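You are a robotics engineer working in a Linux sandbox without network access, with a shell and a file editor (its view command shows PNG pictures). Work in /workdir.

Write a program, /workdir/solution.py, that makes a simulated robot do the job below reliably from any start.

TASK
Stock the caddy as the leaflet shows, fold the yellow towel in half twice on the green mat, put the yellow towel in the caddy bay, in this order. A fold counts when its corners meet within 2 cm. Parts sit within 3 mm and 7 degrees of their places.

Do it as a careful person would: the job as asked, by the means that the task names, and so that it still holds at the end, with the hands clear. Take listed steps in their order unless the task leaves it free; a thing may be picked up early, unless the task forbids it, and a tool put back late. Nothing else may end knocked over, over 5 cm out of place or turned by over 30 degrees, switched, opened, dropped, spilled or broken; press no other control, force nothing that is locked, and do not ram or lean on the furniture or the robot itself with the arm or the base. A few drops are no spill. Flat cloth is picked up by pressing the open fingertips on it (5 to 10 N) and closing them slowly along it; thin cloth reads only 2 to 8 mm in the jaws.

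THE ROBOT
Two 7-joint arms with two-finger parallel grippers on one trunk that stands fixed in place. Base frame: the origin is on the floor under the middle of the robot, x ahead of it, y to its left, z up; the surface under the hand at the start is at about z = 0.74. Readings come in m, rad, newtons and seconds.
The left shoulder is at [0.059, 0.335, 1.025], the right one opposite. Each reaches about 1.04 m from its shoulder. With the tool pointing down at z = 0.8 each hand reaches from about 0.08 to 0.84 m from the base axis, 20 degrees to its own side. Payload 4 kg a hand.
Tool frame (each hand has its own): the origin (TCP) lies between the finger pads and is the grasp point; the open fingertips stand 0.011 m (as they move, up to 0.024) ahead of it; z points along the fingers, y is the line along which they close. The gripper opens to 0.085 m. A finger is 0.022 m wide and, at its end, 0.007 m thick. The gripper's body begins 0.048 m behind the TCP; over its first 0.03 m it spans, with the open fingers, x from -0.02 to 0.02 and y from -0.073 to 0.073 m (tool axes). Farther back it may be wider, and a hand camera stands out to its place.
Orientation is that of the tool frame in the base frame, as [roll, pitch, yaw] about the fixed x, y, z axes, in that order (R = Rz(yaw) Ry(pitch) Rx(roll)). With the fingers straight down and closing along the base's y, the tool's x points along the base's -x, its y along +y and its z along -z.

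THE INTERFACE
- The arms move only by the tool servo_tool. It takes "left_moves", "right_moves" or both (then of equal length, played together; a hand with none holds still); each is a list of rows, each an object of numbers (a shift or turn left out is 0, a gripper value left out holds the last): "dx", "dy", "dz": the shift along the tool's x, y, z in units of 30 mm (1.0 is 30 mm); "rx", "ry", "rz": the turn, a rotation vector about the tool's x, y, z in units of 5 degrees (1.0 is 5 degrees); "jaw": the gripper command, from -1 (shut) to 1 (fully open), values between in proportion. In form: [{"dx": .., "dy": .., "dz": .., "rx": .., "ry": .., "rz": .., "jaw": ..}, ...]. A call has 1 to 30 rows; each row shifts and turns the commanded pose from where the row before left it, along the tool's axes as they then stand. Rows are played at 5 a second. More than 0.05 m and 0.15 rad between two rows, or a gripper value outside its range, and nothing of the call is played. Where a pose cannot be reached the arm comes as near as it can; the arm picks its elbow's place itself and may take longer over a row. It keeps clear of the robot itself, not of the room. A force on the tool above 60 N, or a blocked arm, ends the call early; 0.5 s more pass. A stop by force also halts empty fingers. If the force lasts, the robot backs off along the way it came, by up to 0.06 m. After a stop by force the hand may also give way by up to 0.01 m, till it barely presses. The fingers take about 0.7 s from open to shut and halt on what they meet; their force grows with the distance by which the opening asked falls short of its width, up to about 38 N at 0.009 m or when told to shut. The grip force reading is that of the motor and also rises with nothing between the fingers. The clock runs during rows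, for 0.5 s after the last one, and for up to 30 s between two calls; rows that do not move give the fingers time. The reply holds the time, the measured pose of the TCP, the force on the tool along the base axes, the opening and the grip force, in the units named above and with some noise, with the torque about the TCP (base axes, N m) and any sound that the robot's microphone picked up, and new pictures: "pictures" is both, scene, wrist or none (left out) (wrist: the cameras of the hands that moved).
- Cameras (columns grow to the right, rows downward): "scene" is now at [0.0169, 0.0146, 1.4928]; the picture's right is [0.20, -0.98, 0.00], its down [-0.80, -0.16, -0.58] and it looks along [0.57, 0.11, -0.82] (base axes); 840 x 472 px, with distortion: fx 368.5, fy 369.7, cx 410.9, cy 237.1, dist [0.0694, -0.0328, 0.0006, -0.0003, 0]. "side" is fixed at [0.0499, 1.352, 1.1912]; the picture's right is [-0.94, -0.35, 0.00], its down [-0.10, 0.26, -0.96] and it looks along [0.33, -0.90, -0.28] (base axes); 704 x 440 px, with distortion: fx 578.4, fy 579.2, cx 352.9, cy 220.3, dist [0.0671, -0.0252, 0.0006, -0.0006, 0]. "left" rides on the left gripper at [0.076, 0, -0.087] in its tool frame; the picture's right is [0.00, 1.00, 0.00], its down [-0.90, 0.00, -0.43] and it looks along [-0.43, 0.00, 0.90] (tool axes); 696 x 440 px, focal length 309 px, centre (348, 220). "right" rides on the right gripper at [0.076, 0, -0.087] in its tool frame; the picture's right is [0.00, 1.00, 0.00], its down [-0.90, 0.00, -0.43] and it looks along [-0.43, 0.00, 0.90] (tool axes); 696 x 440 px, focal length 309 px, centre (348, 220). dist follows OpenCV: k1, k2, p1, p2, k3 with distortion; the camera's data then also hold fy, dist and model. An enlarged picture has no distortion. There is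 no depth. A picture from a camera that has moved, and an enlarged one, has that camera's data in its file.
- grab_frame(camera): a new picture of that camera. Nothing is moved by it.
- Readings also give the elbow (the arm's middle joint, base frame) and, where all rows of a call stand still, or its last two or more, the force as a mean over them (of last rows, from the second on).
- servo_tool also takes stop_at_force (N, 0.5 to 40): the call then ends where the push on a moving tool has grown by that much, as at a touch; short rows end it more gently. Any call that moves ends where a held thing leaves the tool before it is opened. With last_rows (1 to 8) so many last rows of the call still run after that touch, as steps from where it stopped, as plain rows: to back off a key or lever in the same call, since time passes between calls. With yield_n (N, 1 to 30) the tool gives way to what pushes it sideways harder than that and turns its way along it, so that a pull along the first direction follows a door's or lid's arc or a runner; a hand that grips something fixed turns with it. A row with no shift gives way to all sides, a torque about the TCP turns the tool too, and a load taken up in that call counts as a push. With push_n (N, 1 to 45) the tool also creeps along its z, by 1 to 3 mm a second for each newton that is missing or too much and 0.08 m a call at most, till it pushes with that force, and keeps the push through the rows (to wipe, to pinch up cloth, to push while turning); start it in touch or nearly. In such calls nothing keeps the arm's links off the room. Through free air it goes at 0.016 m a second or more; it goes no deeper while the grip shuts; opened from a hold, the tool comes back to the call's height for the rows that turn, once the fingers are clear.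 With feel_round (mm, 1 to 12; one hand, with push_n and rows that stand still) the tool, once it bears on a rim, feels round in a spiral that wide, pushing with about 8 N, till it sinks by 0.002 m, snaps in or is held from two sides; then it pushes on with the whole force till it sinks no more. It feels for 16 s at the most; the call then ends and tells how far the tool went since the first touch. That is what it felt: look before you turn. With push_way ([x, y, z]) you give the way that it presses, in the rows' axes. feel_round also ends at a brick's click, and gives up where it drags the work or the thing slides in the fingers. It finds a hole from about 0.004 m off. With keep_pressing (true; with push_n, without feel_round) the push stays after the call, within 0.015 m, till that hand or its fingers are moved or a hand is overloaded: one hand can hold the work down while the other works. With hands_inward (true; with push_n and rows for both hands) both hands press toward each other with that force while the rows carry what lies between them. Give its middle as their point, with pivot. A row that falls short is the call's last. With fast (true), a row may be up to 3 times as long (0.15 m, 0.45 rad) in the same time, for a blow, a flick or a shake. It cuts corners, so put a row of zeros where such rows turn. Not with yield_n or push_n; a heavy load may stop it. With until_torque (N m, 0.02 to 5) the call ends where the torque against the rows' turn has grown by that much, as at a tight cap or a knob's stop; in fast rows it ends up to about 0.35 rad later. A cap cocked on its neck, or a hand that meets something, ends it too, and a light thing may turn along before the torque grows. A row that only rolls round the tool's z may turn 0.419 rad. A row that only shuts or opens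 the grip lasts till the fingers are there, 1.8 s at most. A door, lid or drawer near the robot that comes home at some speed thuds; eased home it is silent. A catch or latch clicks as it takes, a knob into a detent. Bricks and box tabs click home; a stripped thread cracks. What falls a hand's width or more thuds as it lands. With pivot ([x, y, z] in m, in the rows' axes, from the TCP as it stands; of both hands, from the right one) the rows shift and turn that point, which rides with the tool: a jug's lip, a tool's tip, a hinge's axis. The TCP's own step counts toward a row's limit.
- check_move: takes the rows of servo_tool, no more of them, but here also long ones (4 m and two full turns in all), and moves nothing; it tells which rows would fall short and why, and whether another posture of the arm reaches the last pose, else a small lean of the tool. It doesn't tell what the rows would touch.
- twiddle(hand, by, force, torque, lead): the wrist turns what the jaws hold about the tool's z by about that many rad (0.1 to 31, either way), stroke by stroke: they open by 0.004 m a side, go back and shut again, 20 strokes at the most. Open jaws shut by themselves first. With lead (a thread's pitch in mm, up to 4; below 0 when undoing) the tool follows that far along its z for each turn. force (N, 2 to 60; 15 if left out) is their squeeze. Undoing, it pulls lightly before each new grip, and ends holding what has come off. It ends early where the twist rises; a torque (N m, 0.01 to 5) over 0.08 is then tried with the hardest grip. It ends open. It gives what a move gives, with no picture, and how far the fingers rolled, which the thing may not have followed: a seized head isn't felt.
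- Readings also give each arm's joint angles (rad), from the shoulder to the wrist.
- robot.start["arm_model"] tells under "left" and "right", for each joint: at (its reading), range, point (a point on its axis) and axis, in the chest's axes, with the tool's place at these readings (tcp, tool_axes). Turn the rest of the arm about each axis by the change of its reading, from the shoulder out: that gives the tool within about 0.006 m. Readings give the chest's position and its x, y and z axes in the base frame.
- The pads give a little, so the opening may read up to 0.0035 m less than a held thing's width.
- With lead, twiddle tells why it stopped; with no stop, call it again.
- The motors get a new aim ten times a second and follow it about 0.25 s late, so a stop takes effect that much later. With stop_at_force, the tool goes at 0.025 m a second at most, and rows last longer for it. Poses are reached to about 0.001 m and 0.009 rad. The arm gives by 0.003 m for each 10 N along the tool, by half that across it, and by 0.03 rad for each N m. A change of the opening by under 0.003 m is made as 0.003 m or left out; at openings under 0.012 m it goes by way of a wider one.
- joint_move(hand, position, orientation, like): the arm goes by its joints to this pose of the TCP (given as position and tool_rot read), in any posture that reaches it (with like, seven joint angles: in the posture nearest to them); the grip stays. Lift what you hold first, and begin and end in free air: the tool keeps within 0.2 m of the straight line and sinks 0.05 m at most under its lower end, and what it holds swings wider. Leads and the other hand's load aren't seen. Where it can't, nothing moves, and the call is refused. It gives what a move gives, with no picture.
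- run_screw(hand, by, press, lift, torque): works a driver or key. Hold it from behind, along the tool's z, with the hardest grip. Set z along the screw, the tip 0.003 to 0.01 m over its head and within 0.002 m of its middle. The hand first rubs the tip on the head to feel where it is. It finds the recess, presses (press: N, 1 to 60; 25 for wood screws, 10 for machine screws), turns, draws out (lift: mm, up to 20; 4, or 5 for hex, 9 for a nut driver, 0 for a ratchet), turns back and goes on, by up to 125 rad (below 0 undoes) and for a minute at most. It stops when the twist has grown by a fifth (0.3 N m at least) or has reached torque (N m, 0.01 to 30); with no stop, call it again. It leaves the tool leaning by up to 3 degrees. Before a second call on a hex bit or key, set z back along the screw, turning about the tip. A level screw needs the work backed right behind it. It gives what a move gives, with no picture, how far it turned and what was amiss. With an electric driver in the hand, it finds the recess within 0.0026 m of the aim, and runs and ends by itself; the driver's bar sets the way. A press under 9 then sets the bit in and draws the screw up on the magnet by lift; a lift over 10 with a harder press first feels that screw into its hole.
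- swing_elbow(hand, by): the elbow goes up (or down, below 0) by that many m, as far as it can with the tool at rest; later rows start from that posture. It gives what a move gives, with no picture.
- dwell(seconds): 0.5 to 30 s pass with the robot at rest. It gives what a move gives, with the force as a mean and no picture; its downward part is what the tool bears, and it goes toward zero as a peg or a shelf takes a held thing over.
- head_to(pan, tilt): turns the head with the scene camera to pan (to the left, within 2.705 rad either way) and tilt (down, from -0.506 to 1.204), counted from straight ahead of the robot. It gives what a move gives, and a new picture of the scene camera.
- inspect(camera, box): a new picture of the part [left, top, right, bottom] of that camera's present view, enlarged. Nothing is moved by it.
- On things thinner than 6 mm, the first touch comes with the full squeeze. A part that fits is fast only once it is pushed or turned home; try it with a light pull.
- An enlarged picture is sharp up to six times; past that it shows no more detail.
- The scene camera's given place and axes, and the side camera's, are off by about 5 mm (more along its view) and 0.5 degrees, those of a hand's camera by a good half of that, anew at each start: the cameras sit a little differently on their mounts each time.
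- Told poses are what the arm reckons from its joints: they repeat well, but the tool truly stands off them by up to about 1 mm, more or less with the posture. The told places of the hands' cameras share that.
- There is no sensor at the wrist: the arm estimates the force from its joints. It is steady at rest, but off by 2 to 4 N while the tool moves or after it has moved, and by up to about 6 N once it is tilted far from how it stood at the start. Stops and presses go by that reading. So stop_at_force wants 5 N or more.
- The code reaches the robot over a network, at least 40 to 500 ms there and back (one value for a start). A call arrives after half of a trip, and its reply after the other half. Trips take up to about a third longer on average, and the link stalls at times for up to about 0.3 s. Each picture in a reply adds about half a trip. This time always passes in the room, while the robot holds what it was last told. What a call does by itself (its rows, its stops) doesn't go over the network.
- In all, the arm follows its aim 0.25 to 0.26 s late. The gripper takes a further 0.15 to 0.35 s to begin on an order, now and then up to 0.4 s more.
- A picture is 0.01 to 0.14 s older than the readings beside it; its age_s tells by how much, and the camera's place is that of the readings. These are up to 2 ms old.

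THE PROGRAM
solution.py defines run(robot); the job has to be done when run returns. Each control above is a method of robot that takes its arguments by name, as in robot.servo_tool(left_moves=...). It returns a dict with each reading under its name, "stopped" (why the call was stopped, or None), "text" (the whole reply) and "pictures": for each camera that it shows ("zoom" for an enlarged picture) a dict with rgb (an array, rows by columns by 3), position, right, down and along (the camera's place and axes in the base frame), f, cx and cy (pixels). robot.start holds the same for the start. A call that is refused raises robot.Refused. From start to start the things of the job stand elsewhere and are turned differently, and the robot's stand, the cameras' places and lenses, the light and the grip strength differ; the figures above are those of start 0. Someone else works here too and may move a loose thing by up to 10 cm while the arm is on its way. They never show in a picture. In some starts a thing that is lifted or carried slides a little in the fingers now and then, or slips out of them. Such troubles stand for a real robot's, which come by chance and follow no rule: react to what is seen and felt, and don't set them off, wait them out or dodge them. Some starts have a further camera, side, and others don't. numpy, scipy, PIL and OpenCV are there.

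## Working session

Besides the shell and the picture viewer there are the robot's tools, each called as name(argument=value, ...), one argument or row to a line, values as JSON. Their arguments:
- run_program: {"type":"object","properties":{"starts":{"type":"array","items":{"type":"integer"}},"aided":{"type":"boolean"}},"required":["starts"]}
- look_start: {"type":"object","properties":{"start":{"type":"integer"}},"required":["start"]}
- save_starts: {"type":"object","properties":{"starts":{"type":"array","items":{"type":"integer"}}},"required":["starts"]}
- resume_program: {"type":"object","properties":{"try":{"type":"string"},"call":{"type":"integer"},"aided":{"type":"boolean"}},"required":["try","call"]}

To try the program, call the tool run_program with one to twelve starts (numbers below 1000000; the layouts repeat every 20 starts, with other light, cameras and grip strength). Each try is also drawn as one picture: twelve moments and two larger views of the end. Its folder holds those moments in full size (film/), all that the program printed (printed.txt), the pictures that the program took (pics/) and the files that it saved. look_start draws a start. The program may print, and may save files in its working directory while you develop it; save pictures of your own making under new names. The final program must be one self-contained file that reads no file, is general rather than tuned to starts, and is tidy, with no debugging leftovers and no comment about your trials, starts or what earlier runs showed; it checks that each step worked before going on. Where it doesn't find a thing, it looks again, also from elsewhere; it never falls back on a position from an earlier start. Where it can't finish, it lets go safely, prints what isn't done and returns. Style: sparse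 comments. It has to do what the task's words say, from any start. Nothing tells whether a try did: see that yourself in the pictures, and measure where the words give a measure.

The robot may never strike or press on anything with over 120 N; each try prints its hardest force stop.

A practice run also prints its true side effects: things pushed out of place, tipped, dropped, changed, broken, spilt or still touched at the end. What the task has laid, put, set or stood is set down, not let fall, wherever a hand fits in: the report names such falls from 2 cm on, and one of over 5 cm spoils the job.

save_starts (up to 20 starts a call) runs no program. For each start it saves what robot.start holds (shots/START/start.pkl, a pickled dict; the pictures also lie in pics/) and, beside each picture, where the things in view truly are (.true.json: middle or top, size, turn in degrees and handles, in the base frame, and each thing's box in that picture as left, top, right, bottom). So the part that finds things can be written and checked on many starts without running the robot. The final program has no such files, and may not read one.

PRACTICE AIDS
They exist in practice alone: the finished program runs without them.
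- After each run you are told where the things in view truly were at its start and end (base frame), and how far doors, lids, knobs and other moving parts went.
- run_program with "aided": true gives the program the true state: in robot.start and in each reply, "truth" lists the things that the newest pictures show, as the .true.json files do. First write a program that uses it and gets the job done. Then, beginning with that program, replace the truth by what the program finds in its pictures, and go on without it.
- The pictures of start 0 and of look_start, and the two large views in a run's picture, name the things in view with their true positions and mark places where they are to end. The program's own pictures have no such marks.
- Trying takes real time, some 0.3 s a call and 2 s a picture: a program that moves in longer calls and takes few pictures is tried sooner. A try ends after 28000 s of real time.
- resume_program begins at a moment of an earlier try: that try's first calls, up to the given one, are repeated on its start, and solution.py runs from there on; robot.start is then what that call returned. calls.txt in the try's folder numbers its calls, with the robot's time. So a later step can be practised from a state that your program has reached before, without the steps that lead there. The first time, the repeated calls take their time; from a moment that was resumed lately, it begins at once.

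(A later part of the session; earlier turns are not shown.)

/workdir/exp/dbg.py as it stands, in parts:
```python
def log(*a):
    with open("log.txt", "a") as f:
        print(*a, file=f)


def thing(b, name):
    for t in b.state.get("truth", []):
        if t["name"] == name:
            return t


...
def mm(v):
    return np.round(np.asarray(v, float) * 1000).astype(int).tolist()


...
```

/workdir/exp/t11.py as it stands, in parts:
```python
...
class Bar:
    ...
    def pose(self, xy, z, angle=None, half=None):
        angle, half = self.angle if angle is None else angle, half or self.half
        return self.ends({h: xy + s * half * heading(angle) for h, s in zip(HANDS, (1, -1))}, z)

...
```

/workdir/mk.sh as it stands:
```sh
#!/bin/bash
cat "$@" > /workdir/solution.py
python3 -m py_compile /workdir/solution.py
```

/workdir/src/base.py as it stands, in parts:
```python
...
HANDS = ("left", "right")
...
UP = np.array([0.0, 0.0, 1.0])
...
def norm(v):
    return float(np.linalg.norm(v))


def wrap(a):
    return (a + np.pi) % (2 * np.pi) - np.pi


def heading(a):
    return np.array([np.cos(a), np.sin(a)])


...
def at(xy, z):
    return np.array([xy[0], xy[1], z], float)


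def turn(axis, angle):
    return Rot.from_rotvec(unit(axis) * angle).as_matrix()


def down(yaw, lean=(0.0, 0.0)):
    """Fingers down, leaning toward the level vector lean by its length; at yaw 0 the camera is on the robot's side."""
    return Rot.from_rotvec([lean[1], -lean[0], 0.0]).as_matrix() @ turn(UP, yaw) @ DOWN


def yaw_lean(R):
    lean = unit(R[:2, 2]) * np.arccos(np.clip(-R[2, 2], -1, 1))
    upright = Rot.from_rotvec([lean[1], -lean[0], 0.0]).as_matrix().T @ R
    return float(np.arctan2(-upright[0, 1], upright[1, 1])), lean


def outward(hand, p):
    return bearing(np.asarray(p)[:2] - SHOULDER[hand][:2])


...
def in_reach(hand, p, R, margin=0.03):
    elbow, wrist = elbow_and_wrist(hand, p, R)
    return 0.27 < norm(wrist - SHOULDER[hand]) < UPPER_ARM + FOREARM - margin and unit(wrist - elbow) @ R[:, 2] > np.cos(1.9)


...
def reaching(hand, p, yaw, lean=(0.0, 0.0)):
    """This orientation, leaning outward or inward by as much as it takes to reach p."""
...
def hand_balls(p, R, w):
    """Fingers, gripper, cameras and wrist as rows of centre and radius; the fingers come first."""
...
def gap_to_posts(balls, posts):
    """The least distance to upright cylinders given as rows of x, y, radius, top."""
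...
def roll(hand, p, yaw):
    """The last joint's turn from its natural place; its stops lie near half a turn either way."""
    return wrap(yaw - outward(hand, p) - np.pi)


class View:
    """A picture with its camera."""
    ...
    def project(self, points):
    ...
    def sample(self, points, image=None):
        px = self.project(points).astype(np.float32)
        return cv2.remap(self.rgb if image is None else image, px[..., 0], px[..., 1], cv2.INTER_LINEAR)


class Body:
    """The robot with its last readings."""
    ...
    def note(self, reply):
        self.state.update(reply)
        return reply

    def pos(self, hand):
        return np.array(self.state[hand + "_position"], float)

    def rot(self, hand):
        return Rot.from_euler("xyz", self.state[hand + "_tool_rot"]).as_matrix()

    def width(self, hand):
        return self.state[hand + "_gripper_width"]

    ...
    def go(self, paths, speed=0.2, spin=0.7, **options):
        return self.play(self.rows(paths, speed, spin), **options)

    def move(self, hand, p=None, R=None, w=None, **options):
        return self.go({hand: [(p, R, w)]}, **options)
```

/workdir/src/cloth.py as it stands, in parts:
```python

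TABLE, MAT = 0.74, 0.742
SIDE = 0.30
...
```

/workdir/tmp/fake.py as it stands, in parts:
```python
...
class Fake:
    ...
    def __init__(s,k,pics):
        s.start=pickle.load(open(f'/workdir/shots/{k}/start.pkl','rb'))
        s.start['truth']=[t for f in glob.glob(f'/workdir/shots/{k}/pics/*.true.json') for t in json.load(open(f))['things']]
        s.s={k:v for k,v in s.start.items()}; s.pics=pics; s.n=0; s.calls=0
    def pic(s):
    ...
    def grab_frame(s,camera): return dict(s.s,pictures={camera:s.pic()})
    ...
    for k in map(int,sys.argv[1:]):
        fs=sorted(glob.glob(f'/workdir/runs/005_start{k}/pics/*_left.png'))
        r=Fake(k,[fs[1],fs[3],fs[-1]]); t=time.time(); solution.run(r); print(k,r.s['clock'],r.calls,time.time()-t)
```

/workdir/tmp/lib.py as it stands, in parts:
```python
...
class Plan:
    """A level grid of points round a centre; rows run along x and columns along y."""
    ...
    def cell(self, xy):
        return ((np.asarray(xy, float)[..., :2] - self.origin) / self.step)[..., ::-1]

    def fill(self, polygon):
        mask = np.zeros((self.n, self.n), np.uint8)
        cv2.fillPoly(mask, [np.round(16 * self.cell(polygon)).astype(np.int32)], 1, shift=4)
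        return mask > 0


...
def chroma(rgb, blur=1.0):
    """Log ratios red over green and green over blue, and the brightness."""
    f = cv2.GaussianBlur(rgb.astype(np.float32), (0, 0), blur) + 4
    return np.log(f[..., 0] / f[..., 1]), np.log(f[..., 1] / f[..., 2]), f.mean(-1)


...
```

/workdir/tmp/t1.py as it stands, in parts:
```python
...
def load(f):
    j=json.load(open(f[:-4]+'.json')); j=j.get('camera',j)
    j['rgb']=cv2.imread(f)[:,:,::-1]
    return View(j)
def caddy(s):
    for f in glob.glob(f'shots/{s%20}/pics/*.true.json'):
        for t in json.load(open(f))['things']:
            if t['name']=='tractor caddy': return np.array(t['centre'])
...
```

View /workdir/tmp/m.png

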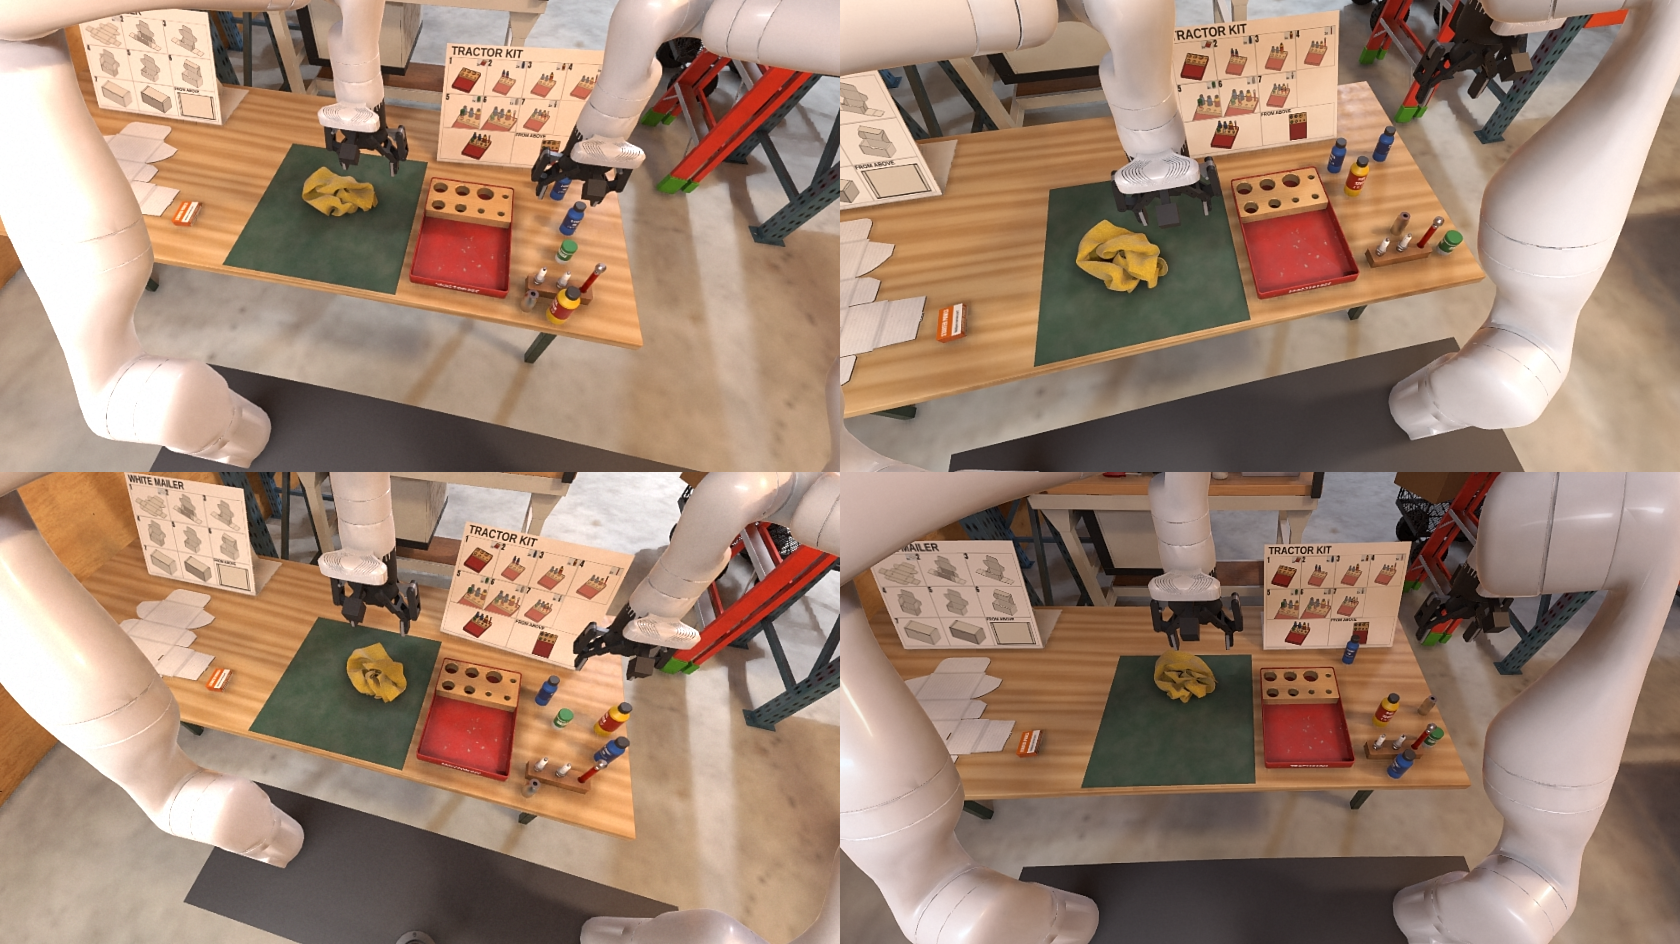

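```bash
cd /workdir && cat src/base.py src/see.py src/cloth.py > tmp/lib.py && cat > tmp/t2.py <<'EOF'
from t1 import *
out=[];acc=[]
for s in range(20):
    c=caddy(s)
    for cam in('right','left'):
        v=load(f'shots/{s}/pics/000_{cam}.png')
        pl=Plan(c[:2]+[0.095,0],0.125,0.0005,0.774)
        px=v.project(pl.points)
        ok=((px>0)&(px<[696,440])).all(-1)
        if ok[120:380,40:460].mean()>0.99:
            im=v.sample(pl.points)[::-1,::-1,::-1].copy(); acc.append(im)
            cv2.putText(im,f'{s}{cam}',(5,20),0,.6,(255,255,255),2); out.append(im[80:400])
print(len(out))
out=out[:11]+[np.mean(acc,0).astype(np.uint8)[80:400]]
while len(out)%4: out.append(0*out[0])
cv2.imwrite('tmp/m.png',np.vstack([np.hstack(out[i:i+4]) for i in range(0,len(out),4)]))
EOF
python3 tmp/t2.py
```

```text
38
```

View /workdir/tmp/m.png

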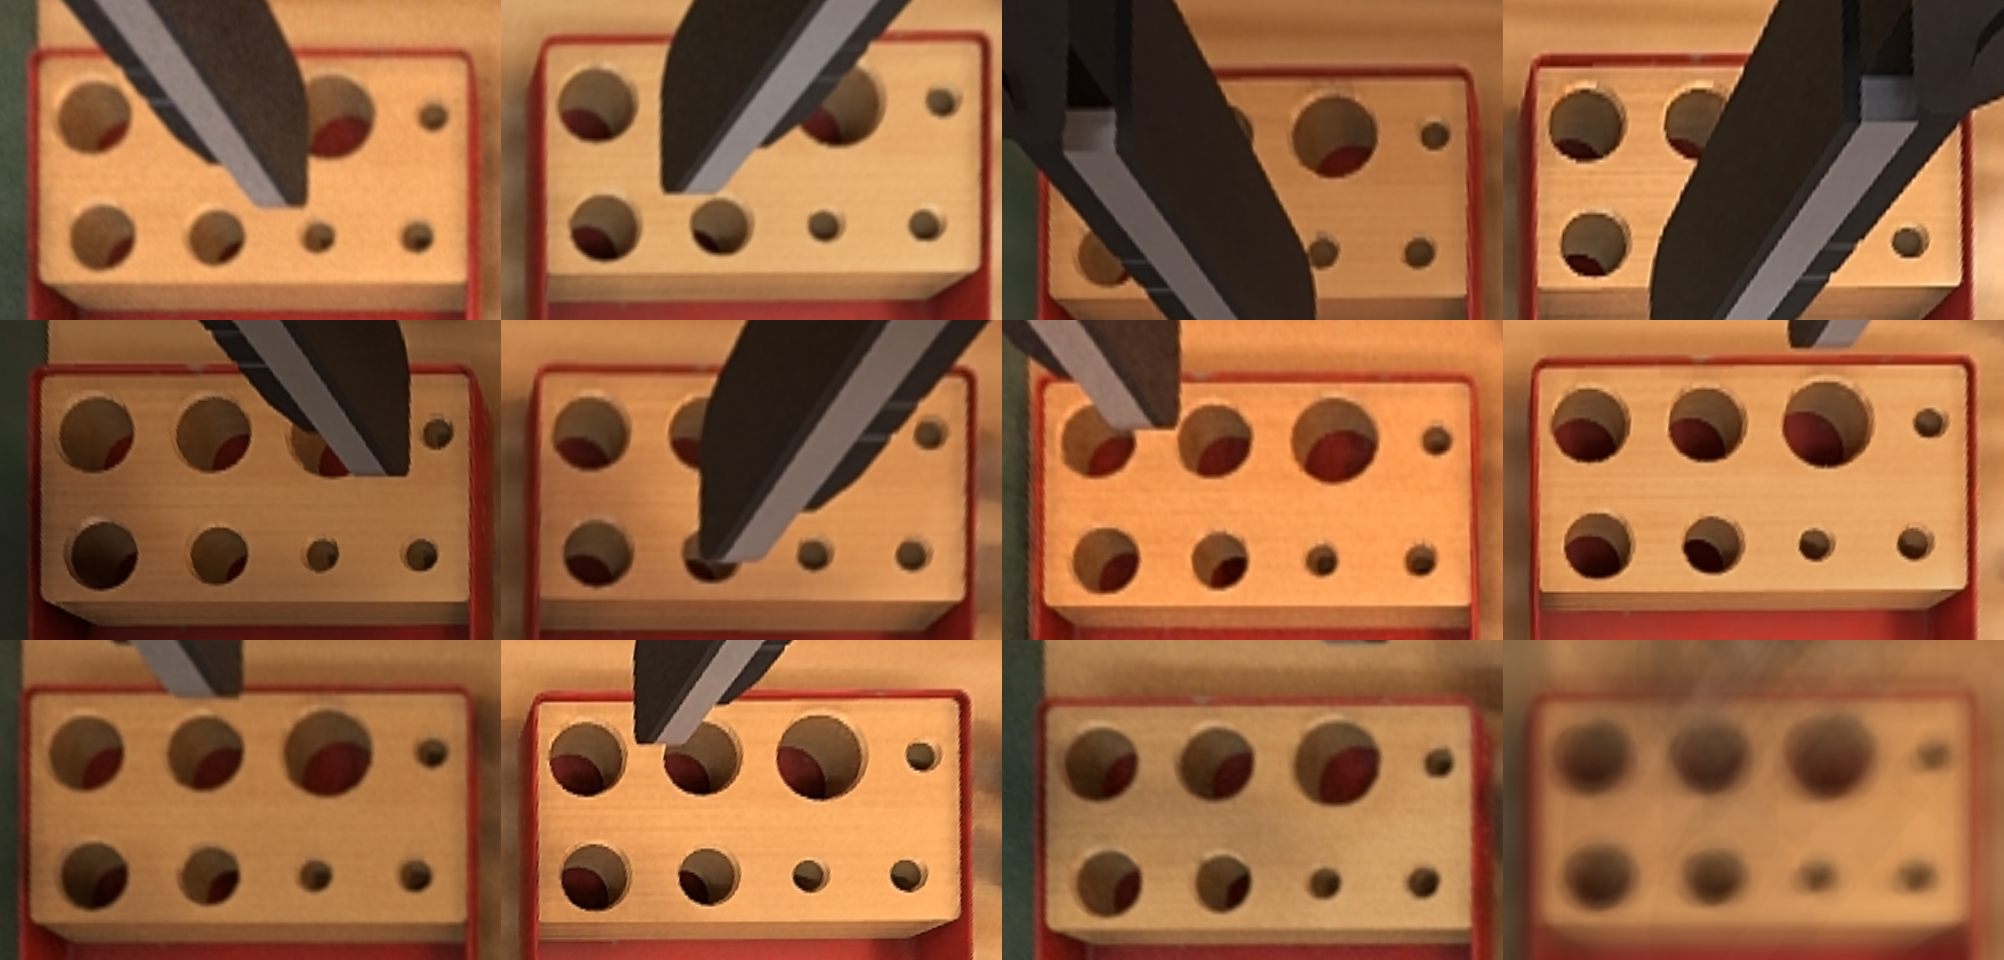

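```bash
cd /workdir && cat > src/caddy.py <<'EOF'


TABLE, MAT, FLOOR, BLOCK = 0.74, 0.742, 0.744, 0.774
BORE_TOP = BLOCK - 0.0015
HOLES = np.array([[122.5, 79.0, 18.7], [122.5, 20.5, 18.7], [122.5, -39.5, 21.7], [122.5, -90.0, 7.2],
                  [61.5, 75.5, 16.5], [61.5, 18.5, 14.0], [61.5, -32.5, 7.7], [61.5, -82.0, 7.7]]) / 1000
BAY = np.array([-0.056, 0.0])


def placed(pose, local):
    """Points of a frame with this x, y and turn."""
    return np.asarray(local, float) @ turn(UP, pose[2])[:2, :2].T + pose[:2]


def ring(n):
    return heading(np.arange(n) * 2 * np.pi / n).T


def caddy_guess(view):
    """The caddy's pose from its red bay and dark holes, and how well they match."""
    plan = Plan((0.55, -0.1), 0.5, 0.004, 0.76)
    rg, gb, light = chroma(view.sample(plan.points), 0.6)
    red = np.clip((rg - gb - 0.2) / 0.3, 0, 1) * (light > 15)
    model = Plan((0, 0), 0.22, plan.step, 0)
    best = (-1.0,)
    for angle in np.radians(np.arange(-40, 41, 4)):
        box = lambda x0, x1, y: model.fill(placed([0, 0, angle], [(x0, -y), (x1, -y), (x1, y), (x0, y)])).astype(np.float32)
        bay, rest = box(-0.152, 0.03, 0.105), box(-0.18, 0.15, 0.135) - box(-0.158, 0.04, 0.111)
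        score = cv2.filter2D(red, -1, bay / bay.sum() - rest / rest.sum(), borderType=cv2.BORDER_CONSTANT)
        best = max(best, (float(score.max()), *plan.points.reshape(-1, 3)[score.argmax(), :2], angle))
    return np.array(best[1:]), best[0]


def bore(view, light, centre, radius, reach=0.003):
    """The middle of the dark bore near this place, and the share of its rim that was seen."""
    dirs, steps = ring(48), np.arange(-reach - 0.001, reach + 0.00101, 0.0002)
    xy = centre + dirs[:, None] * (radius + steps)[:, None]
    rise = ndimage.gaussian_filter1d(view.sample(np.dstack([xy, np.full(xy.shape[:2], BORE_TOP)]), light), 2.5, order=1)[:, 5:-5]
    edge, strength = steps[5:-5][rise.argmax(1)], rise.max(1)
    weight = clear = np.clip(strength / 0.012, 0, 1) ** 2
    design = np.c_[dirs, np.ones(len(dirs))]
    for scale in (0.002, 0.001, 0.0006, 0.0005):
        fit = np.linalg.solve(design.T * weight @ design + np.diag([0.01, 0.01, 1.0]), design.T * weight @ edge)
        weight = clear / (1 + ((edge - design @ fit) / scale) ** 4)
    return centre + fit[:2], float(weight.mean()), fit[2]


def find_holes(view, pose, empty, reach=0.015, sway=0.0):
    """The middles of those empty holes that show clearly, by their numbers."""
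    light = np.log(view.rgb[..., :2].astype(np.float32).mean(-1) + 8)
    plan = Plan(placed(pose, (0.092, 0.0)), 0.13 + reach, 0.001, BORE_TOP)
    level = cv2.GaussianBlur(view.sample(plan.points, light), (0, 0), 1.2)
    slopes = [np.tanh(s / 0.04) for s in np.gradient(level)]
    model, dirs, best = Plan((0, 0), 0.125, plan.step, 0), ring(60), (-1e9,)
    for angle in pose[2] + np.arange(-sway, sway + 0.001, 0.025):
        kernels = np.zeros((2, model.n, model.n), np.float32)
        for x, y, r in HOLES[empty]:
            cols, rows = np.round(model.cell(placed([0, 0, angle], (x - 0.092, y)) + r * dirs)).astype(int).T
            kernels[:, rows, cols] = dirs.T
        score = sum(cv2.filter2D(s, -1, k) for s, k in zip(slopes, kernels))[130:-130, 130:-130]
        best = max(best, (float(score.max()), *plan.points[130:-130, 130:-130].reshape(-1, 3)[score.argmax(), :2], angle))
    found = {}
    for i in empty:
        centre = placed(np.array(best[1:]), HOLES[i, :2] - (0.092, 0.0))
        for span in (0.004, 0.002):
            centre, seen, dr = bore(view, light, centre, HOLES[i, 2], span)
        if seen > 0.6:
            found[i] = centre
            DR.append((i, dr, seen))
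    return found


DR = []


def fitted(pose, found):
    """The caddy's pose through the holes that were found; with few of them it keeps its turn."""
    holes, seen = HOLES[list(found), :2], np.array(list(found.values()))
    misfit = lambda q: np.r_[(placed(q, holes) - seen).ravel(), 0.012 * (q[2] - pose[2])]
    return least_squares(misfit, pose, loss="soft_l1", f_scale=0.001).x
EOF
sed -i 's/^TABLE, MAT = 0.74, 0.742$//' src/cloth.py
cat src/base.py src/see.py src/caddy.py src/cloth.py > tmp/lib.py && cat > tmp/t2.py <<'EOF'
from t1 import *
import time
rel={i:[] for i in range(8)}
for s in range(20):
    c=caddy(s)
    t=time.time()
    g,q=caddy_guess(load(f'shots/{s}/pics/000_scene.png'))
    line=f'{s} guess {np.round((g[:2]-c[:2])*1000)} {np.degrees(g[2]):.0f} q {q:.2f} t {time.time()-t:.2f}'
    for cam in('right','left'):
        v=load(f'shots/{s}/pics/000_{cam}.png')
        f=find_holes(v,g,list(range(8)),0.02,0.1)
        line+=f' | {len(f)}'
        if len(f)>=4:
            p=fitted(g,f); line+=f' {np.round((p[:2]-c[:2])*1000,1)} {np.degrees(p[2]):.1f}'
            for i in f: rel[i].append(np.r_[turn(UP,-p[2])[:2,:2]@(f[i]-p[:2]), f[i]-c[:2]])
    print(line)
D=np.array(DR)
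for i in rel: print(i,len(rel[i]),np.round(np.mean(rel[i],0)*1000,2),np.round(np.std(rel[i],0)*1000,2), np.round(1000*(HOLES[i,2]+D[D[:,0]==i,1].mean()),2), D[D[:,0]==i,2].mean().round(2))
EOF
python3 tmp/t2.py
```

```text
0 guess [-13.   2.] 0 q 0.99 t 0.10 | 5 [ 0.9 -0.7] -0.1 | 6 [ 6.7 -4.6] 0.4
1 guess [ 1. -6.] 0 q 0.98 t 0.09 | 4 [-8.3 -1.9] 0.5 | 3
2 guess [-5.  2.] 0 q 0.98 t 0.10 | 7 [ 1.8 -2. ] 0.1 | 5 [2.2 1.6] -0.3
3 guess [-5.  0.] 0 q 0.98 t 0.09 | 7 [-1.1 -1.3] -0.0 | 8 [6.8 1.4] 0.4
4 guess [-3. -4.] 0 q 0.99 t 0.09 | 8 [1.9 1.8] 0.1 | 7 [0.8 2.7] 0.5
5 guess [-13.   6.] 0 q 0.98 t 0.09 | 7 [-2.6 -2.8] 0.2 | 5 [-0.5  7.1] 0.3
6 guess [-9.  0.] 0 q 0.98 t 0.09 | 8 [2.6 1.4] 0.1 | 7 [0.5 3.5] 0.6
7 guess [-1. -6.] 0 q 0.98 t 0.10 | 8 [ 0.3 -0.7] -0.1 | 7 [6.2 1.3] 0.1
8 guess [-11.   8.] 0 q 0.98 t 0.09 | 6 [ 5.3 -1.7] -0.3 | 5 [-2.4 10.3] -0.4
9 guess [-5. 10.] 0 q 0.98 t 0.09 | 5 [ 2.4 -3.4] 0.5 | 4 [-1.2  7.7] 0.1
10 guess [-7. -8.] 0 q 0.97 t 0.09 | 8 [ 0.7 -7.7] 0.2 | 8 [4.6 2.7] -0.3
11 guess [-5.  6.] 0 q 0.98 t 0.09 | 7 [ 1.2 -1.5] 0.2 | 7 [-1.4  6.5] 0.1
12 guess [-11.   0.] 0 q 0.97 t 0.09 | 7 [-4.9 -5.4] -0.1 | 7 [1.5 1.4] 0.2
13 guess [-13.   0.] 0 q 0.99 t 0.09 | 6 [5.3 3.7] -0.2 | 6 [-1.   5.9] -0.2
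14 guess [-7.  4.] 0 q 0.98 t 0.08 | 8 [-1.6 -2.7] 0.1 | 7 [-1.9 15.8] -0.6
15 guess [-5. -2.] 0 q 0.98 t 0.08 | 8 [ 1.1 -6.2] 0.0 | 8 [1.8 0.4] 0.1
16 guess [-5. -4.] 0 q 0.99 t 0.09 | 6 [-3.5 -2.3] 0.3 | 5 [-0.4  1.9] -0.2
17 guess [3. 0.] 0 q 0.99 t 0.09 | 6 [-0.4 -2.2] -0.1 | 6 [ 2.3 -0.1] -0.1
18 guess [-9.  4.] 0 q 0.98 t 0.09 | 8 [8.  1.5] -0.1 | 5 [-1.2  4.3] -0.2
19 guess [-13.   6.] 0 q 0.97 t 0.09 | 8 [-0.5 -6. ] -0.0 | 7 [-0.8  4.9] -0.1
0 27 [122.26  79.71 123.41  80.09] [0.38 1.09 3.47 4.22] 18.16 0.72
1 19 [122.2   21.15 123.24  20.75] [0.49 0.44 3.3  4.59] 18.18 0.75
2 31 [122.06 -39.03 122.98 -37.93] [0.37 0.39 3.54 4.74] 21.09 0.75
3 38 [121.99 -90.4  122.96 -89.36] [0.46 0.95 3.59 5.06] 6.78 0.82
4 35 [61.87 75.78 62.97 76.5 ] [0.34 0.97 2.87 4.26] 16.15 0.77
5 30 [61.84 18.35 62.97 18.62] [0.3  0.37 2.94 4.38] 13.69 0.78
6 38 [ 61.7  -32.94  62.67 -31.84] [0.41 0.45 2.98 4.53] 7.28 0.83
7 39 [ 61.77 -82.38  62.63 -81.45] [0.34 0.75 3.09 4.88] 7.32 0.84
```

```bash
cd /workdir && python3 - <<'EOF'
import re
s=open('src/caddy.py').read()
s=re.sub(r"HOLES = np.array\(.*?/ 1000", """HOLES = np.array([[122.1, 79.7, 18.2], [122.1, 21.1, 18.2], [122.1, -39.0, 21.1], [122.1, -90.4, 6.8],
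                  [61.8, 75.8, 16.2], [61.8, 18.4, 13.7], [61.8, -32.9, 7.3], [61.8, -82.4, 7.3]]) / 1000""", s, flags=re.S)
open('src/caddy.py','w').write(s)
EOF
cat > exp/s1.py <<'EOF'


# name, radius at the grip, widest radius, height, foot, grip height
KINDS = {"oil": ("mix oil bottle", 0.018, 0.018, 0.098, TABLE, 0.062), "stab": ("fuel stabilizer bottle", 0.021, 0.021, 0.112, TABLE, 0.072),
         "gauge": ("tire gauge", 0.006, 0.009, 0.127, FLOOR, 0.095), "jar": ("grease jar", 0.017, 0.017, 0.058, TABLE, 0.058),
         "socket": ("plug socket", 0.0135, 0.0135, 0.063, TABLE, 0.06), "plug": ("long spark plug", 0.006, 0.012, 0.086, FLOOR, 0.075)}
ORDER = ["oil", "oil", "stab", "gauge", "jar", "socket", "plug", "plug"]


def eye_pose(hand, target, yaw, dist, ahead=0.03, lean=(0.0, 0.0)):
    for extra in sorted(np.arange(-0.8, 1.2, 0.04), key=abs):
        R = down(yaw, np.asarray(lean) + extra * heading(outward(hand, target)))
        p = target - R @ [ahead, 0, dist]
        if in_reach(hand, p, R):
            break
    return p, R


def grab(b, cam):
    return View(b.note(b.robot.grab_frame(camera=cam))["pictures"][cam])


def parts(b, name):
    return [t for t in b.state["truth"] if t["name"] == name]


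def ways(xy, z, w, posts, lean):
    out = []
    for yaw in np.radians(np.arange(0, 360, 10)):
        R = down(yaw, -lean * heading(yaw))
        p = at(xy, z)
        if abs(roll("right", p, yaw)) < 2.5 and in_reach("right", p, R, 0.02) and in_reach("right", p + 0.06 * UP, R, 0.01):
            gap = gap_to_posts(hand_balls(p, R, w), posts)
            out.append((0.05 * abs(roll("right", p, yaw)) + 100 * max(0, 0.015 - gap), yaw, gap))
    return out


def status(b, tag, name, near):
    ts = parts(b, name)
    p, R = b.pos("right"), b.rot("right")
    t = min(ts, key=lambda t: norm(np.array(t["centre"]) - near)) if ts else None
    log(tag, b.state["clock"], (b.state["stopped"] or "")[:60], mm(p), "F", b.state["right_force"], "w", b.width("right"), t and (mm(R.T @ (t["centre"] - p)), "tilt", t["tilt"], "yaw", t["yaw"], t["foot_top_z"][0]))


def run(robot):
    b = Body(robot)
    c = np.array(thing(b, "tractor caddy")["centre"])
    pose = np.array([c[0], c[1], 0.0])
    block = at(placed(pose, (0.092, 0)), BLOCK)
    park = {"left": at(c[:2] + [-0.05, 0.4], 1.05), "right": np.array([0.45, c[1] - 0.35, 1.05])}
    for h, other in (HANDS, HANDS[::-1]):
        o = outward(h, block) + np.pi
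        b.go({other: [(park[other], reaching(other, park[other], outward(other, park[other]) + np.pi), 0.085)]}, speed=0.24)
        for dy, d in ((-1.5, 0.13), (0, 0.2), (1.5, 0.13)):
            b.move(h, *eye_pose(h, block, o + dy, d), 0.085, speed=0.24)
            grab(b, h)
    area = at(placed(pose, (0.02, -0.24)), 0.78)
    for yaw, lean in ((np.pi / 2, (0.0, 0.0)), (np.pi, (0.4, 0.0))):
        b.move("right", *eye_pose("right", area, yaw, 0.3, 0.06, lean), speed=0.24)
        grab(b, "right")
    grab(b, "scene")
    known = [dict(kind=k, xy=np.array(t["centre"][:2])) for k, v in KINDS.items() for t in parts(b, v[0])]
    leaflet = [(c[0] + 0.27 + 0.27 * (z - TABLE), c[1] + dy, 0.02, z) for dy in np.arange(-0.3, 0.2, 0.02) for z in (0.8, 0.9, 1.005)]
    done = []
    for i, kind in enumerate(ORDER):
        name, r, rmax, height, foot, grip = KINDS[kind]
        part = next(p for p in known if p["kind"] == kind and p not in done) if False else [p for p in known if p["kind"] == kind and not p.get("done")][0]
        posts = leaflet + [(*p["xy"], KINDS[p["kind"]][2], FLOOR + KINDS[p["kind"]][3]) for p in known if p is not part]
        hole = placed(pose, HOLES[i, :2])
        w = 2 * r + 0.018
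        best = None
        for lean in (0, 0.1, -0.1, 0.2, -0.2, 0.3, -0.3, 0.4, -0.4, 0.5, 0.6):
            for f in ways(part["xy"], foot + grip, w, posts, lean):
                for g in ways(hole, FLOOR + grip, 2 * r + 0.008, posts, lean) if f[0] < 1.5 else []:
                    if kind == "plug" and abs(wrap(6 * (g[1] - f[1] + np.pi / 2))) > 0.1:
                        continue
                    cost = f[0] + g[0] + abs(lean) + 0.02 * abs(f[1] - g[1])
                    if best is None or cost < best[0]:
                        best = cost, lean, f, g
            if best and best[0] < abs(lean) + 0.2:
                break
        _, lean, f, g = best
        R0, R1 = (down(y, -lean * heading(y)) for y in (f[1], g[1]))
        log("==", i, kind, "lean", lean, "yaws", np.degrees([f[1], g[1]]).round(), "gaps", mm([f[2], g[2]]))
        p0 = at(part["xy"], foot + grip)
        hover = at(part["xy"], max(0.915, foot + height + 0.06)) - 0.09 * at(R0[:2, 2], 0)
        b.move("right", hover, reaching("right", hover, *yaw_lean(R0)), 0.07, speed=0.24)
        grab(b, "right")
        t = min(parts(b, name), key=lambda t: norm(np.array(t["centre"][:2]) - part["xy"]))
        if norm(np.array(t["centre"][:2]) - part["xy"]) > 0.003:
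            log("MOVED", mm(np.array(t["centre"][:2]) - part["xy"]))
        p0 = at(t["centre"][:2], foot + grip)
        b.go({"right": [(p0 - 0.07 * R0[:, 2], R0, w), (p0,)]}, speed=0.12)
        status(b, "at", name, p0)
        b.move("right", w=0.0)
        status(b, "shut", name, p0)
        top = 0.89 + grip
        b.go({"right": [(p0 + 0.05 * UP,), (at(p0, top), reaching("right", at(p0, top), *yaw_lean(R0)))]}, speed=0.15, pictures="wrist")
        status(b, "up", name, b.pos("right"))
        cc = np.array(thing(b, "tractor caddy")["centre"] if thing(b, "tractor caddy") else c)
        hole = placed(np.r_[cc[:2], 0], HOLES[i, :2])
        b.go({"right": [(at(hole, top), reaching("right", at(hole, top), *yaw_lean(R1))), (at(hole, BLOCK + grip + 0.008), R1)]}, speed=0.15, pictures="wrist")
        status(b, "over", name, b.pos("right"))
        b.move("right", at(hole, FLOOR + grip - 0.001), speed=0.025, stop_at_force=7)
        status(b, "in", name, b.pos("right"))
        b.move("right", w=2 * r + 0.008)
        up = at(hole, 0.93) - 0.08 * at(R1[:2, 2], 0)
        b.go({"right": [(b.pos("right") - 0.05 * R1[:, 2],), (up, reaching("right", up, *yaw_lean(R1)))]}, speed=0.15, pictures="wrist")
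        t = min(parts(b, name), key=lambda t: norm(np.array(t["centre"][:2]) - hole))
        cc = thing(b, "tractor caddy")
        log("left at", mm(np.array(t["centre"][:2]) - cc["centre"][:2]), t["foot_top_z"], "tilt", t["tilt"], "yaw", t["yaw"], "caddy", mm(np.array(cc["centre"]) - c), cc["yaw"])
        part["done"], part["xy"] = True, hole
EOF
./mk.sh src/base.py src/see.py src/caddy.py src/cloth.py exp/dbg.py exp/s1.py && python3 tmp/fake.py 0 5 2>&1 | tail -20; grep "==" tmp/f/log.txt | tail -16; rm -f tmp/f/log.txt
```

```text
Traceback (most recent call last):
  File "/workdir/tmp/fake.py", line 39, in <module>
    r=Fake(k,[fs[1],fs[3],fs[-1]]); t=time.time(); solution.run(r); print(k,r.s['clock'],r.calls,time.time()-t)
                                                   ~~~~~~~~~~~~^^^
  File "/workdir/solution.py", line 588, in run
    _, lean, f, g = best
    ^^^^^^^^^^^^^
TypeError: cannot unpack non-iterable NoneType object
===  1 area 0.42 0.27 [[523, 165, 743], [498, 55, 775], [495, 51, 782], [634, 211, 743]]
===  2 area 0.61 0.27 [[523, 165, 743], [498, 55, 775], [495, 51, 782], [634, 211, 743]]
===  3 area 1.04 0.27 [[523, 165, 743], [498, 55, 775], [495, 51, 782], [634, 211, 743]]
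===  F1 area 0.25 0.27 [[523, 165, 743], [498, 55, 775], [495, 51, 782], [634, 211, 743]]
===  F2 area 0.29 0.27 [[523, 165, 743], [498, 55, 775], [495, 51, 782], [634, 211, 743]]
=== BAY 0.27 [[523, 165, 743], [498, 55, 775], [495, 51, 782], [634, 211, 743]]
===  0 area 0.29 0.26 [[473, 273, 743], [400, 192, 754], [422, 182, 775], [602, 299, 743]]
===  1 area 0.32 0.26 [[473, 273, 743], [400, 192, 754], [422, 182, 775], [602, 299, 743]]
===  2 area 0.44 0.26 [[473, 273, 743], [400, 192, 754], [422, 182, 775], [602, 299, 743]]
===  3 area 0.83 0.26 [[473, 273, 743], [400, 192, 754], [422, 182, 775], [602, 299, 743]]
===  F1 area 0.93 0.26 [[473, 273, 743], [400, 192, 754], [422, 182, 775], [602, 299, 743]]
===  F2 area 0.29 0.26 [[473, 273, 743], [400, 192, 754], [422, 182, 775], [602, 299, 743]]
=== BAY 0.26 [[473, 273, 743], [400, 192, 754], [422, 182, 775], [602, 299, 743]]
== 0 oil lean 0.2 yaws [190. 210.] gaps [1, 105]
== 1 oil lean 0.1 yaws [190. 240.] gaps [0, 19]
== 2 stab lean 0.1 yaws [200. 240.] gaps [0, 20]
```

```bash
cd /workdir && python3 - <<'EOF'
s=open('tmp/fake.py').read()
s=s.replace("""        s.s={k:v""","""        s.start['truth']=list({(t['name'],str(t.get('centre'))):t for t in s.start['truth']}.values())
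        s.s={k:v""",1)
open('tmp/fake.py','w').write(s)
EOF
sed -i 's#runs/005_start{k}#runs/005_start0#' tmp/fake.py
python3 tmp/fake.py 0 1 2 3 4 5 6 7 8 9 10 11 12 13 14 15 16 17 18 19 2>&1 | tail -40; grep "==" tmp/f/log.txt | awk '{print $3,$5,$10,$11,$12}' | tr '\n' ';' | fold -w 220; rm -f tmp/f/log.txt
```

```text
0 156.60000000000008 74 1.5662002563476562
1 156.40000000000006 74 1.2071361541748047
2 153.40000000000006 74 1.2707021236419678
3 155.8000000000001 74 1.4227700233459473
4 154.2000000000001 74 1.3003685474395752
5 155.00000000000009 74 1.3830995559692383
6 155.60000000000008 74 1.3525073528289795
7 155.20000000000007 74 1.3221445083618164
8 156.80000000000007 74 1.4473037719726562
9 156.00000000000009 74 1.529752492904663
10 159.20000000000007 74 1.2284643650054932
11 152.20000000000007 74 1.3843026161193848
12 155.20000000000007 74 1.5369274616241455
13 157.60000000000005 74 1.1574299335479736
14 155.20000000000007 74 1.5835528373718262
15 153.60000000000008 74 1.4863073825836182
16 157.80000000000007 74 1.3712801933288574
17 157.60000000000005 74 1.4537367820739746
18 156.60000000000008 74 1.4496955871582031
19 159.60000000000008 74 1.3191769123077393
oil 0.2 [53, 105] ;oil 0.1 [28, 19] ;stab 0.2 [15, 16] ;gauge 0 [18, 16] ;jar 0 [60, 15] ;socket 0.1 [16, 15] ;plug 0 [18, 15] ;plug 0 [177, 13] ;oil 0.2 [21, 101] ;oil 0.1 [87, 19] ;stab 0.2 [37, 16] ;gauge 0 [18, 16] ;
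jar 0 [50, 15] ;socket 0.1 [16, 15] ;plug 0 [18, 15] ;plug 0 [177, 13] ;oil 0 [20, 80] ;oil 0.4 [16, 19] ;stab 0 [40, 17] ;gauge 0 [18, 16] ;jar 0 [19, 15] ;socket 0.1 [16, 15] ;plug 0 [18, 15] ;plug 0 [177, 13] ;oil 0 [
47, 85] ;oil 0 [55, 16] ;stab 0.1 [18, 20] ;gauge 0 [18, 16] ;jar 0 [21, 15] ;socket 0.1 [80, 15] ;plug 0 [18, 15] ;plug 0 [177, 13] ;oil 0 [75, 85] ;oil 0 [30, 16] ;stab 0 [18, 17] ;gauge 0 [18, 16] ;jar 0 [75, 15] ;soc
ket 0.1 [40, 15] ;plug 0 [18, 15] ;plug 0 [177, 13] ;oil 0 [32, 80] ;oil 0 [22, 16] ;stab 0 [108, 17] ;gauge 0 [18, 16] ;jar 0 [45, 15] ;socket 0.1 [35, 15] ;plug 0 [18, 15] ;plug 0.1 [188, 15] ;oil 0 [17, 93] ;oil 0 [26
, 16] ;stab 0 [88, 17] ;gauge 0 [18, 16] ;jar 0 [18, 15] ;socket 0.1 [57, 15] ;plug 0 [18, 15] ;plug 0 [177, 13] ;oil 0 [26, 85] ;oil 0 [50, 16] ;stab 0 [47, 17] ;gauge 0 [18, 16] ;jar 0 [92, 15] ;socket 0.1 [19, 15] ;pl
ug 0 [18, 15] ;plug 0 [177, 13] ;oil 0 [35, 85] ;oil 0 [22, 16] ;stab 0 [48, 17] ;gauge 0 [18, 16] ;jar 0 [55, 15] ;socket 0.1 [73, 15] ;plug 0 [18, 15] ;plug 0 [177, 13] ;oil 0 [59, 80] ;oil 0 [34, 16] ;stab 0 [64, 17] 
;gauge 0 [18, 16] ;jar 0 [22, 15] ;socket 0.1 [43, 15] ;plug 0 [18, 15] ;plug 0.1 [188, 15] ;oil 0 [37, 85] ;oil 0 [17, 16] ;stab 0 [76, 17] ;gauge 0 [18, 16] ;jar 0 [50, 15] ;socket -0.2 [52, 15] ;plug 0 [18, 15] ;plug 
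0 [177, 13] ;oil 0 [17, 85] ;oil 0 [47, 16] ;stab 0 [19, 17] ;gauge 0 [18, 16] ;jar 0 [70, 15] ;socket 0.1 [80, 15] ;plug 0 [18, 15] ;plug 0 [177, 13] ;oil 0 [20, 80] ;oil 0 [15, 16] ;stab 0 [65, 17] ;gauge 0 [18, 16] ;j
ar 0 [44, 15] ;socket 0.1 [125, 15] ;plug 0 [18, 15] ;plug 0.1 [188, 15] ;oil 0.1 [49, 95] ;oil 0 [29, 16] ;stab 0 [20, 17] ;gauge 0 [18, 16] ;jar 0 [141, 15] ;socket 0.2 [16, 15] ;plug 0 [18, 15] ;plug 0 [177, 13] ;oil 
0 [17, 80] ;oil 0 [74, 16] ;stab 0 [23, 17] ;gauge 0 [18, 16] ;jar 0 [107, 15] ;socket 0.1 [56, 15] ;plug 0 [18, 15] ;plug 0.1 [188, 15] ;oil 0 [43, 85] ;oil 0 [30, 16] ;stab 0 [50, 17] ;gauge 0 [18, 16] ;jar 0 [20, 15] 
;socket 0.1 [74, 15] ;plug 0 [18, 15] ;plug 0 [177, 13] ;oil 0.1 [15, 95] ;oil 0 [87, 16] ;stab 0 [20, 17] ;gauge 0 [18, 16] ;jar 0 [76, 15] ;socket 0.1 [51, 15] ;plug 0 [18, 15] ;plug 0 [177, 13] ;oil 0.3 [16, 116] ;oil
 0 [21, 16] ;stab 0 [56, 17] ;gauge 0 [18, 16] ;jar 0 [73, 15] ;socket 0.1 [63, 15] ;plug 0 [18, 15] ;plug 0 [177, 13] ;oil 0 [20, 80] ;oil 0 [77, 16] ;stab 0 [19, 17] ;gauge 0 [18, 16] ;jar 0.1 gaps [17, 19];socket 0.1 
[27, 15] ;plug 0 [18, 15] ;plug 0.1 [188, 15] ;oil 0 [65, 85] ;oil 0 [84, 16] ;stab 0 [38, 17] ;gauge 0 [18, 16] ;jar 0 [18, 15] ;socket -0.1 [32, 15] ;plug 0 [18, 15] ;plug 0 [177, 13] ;
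```

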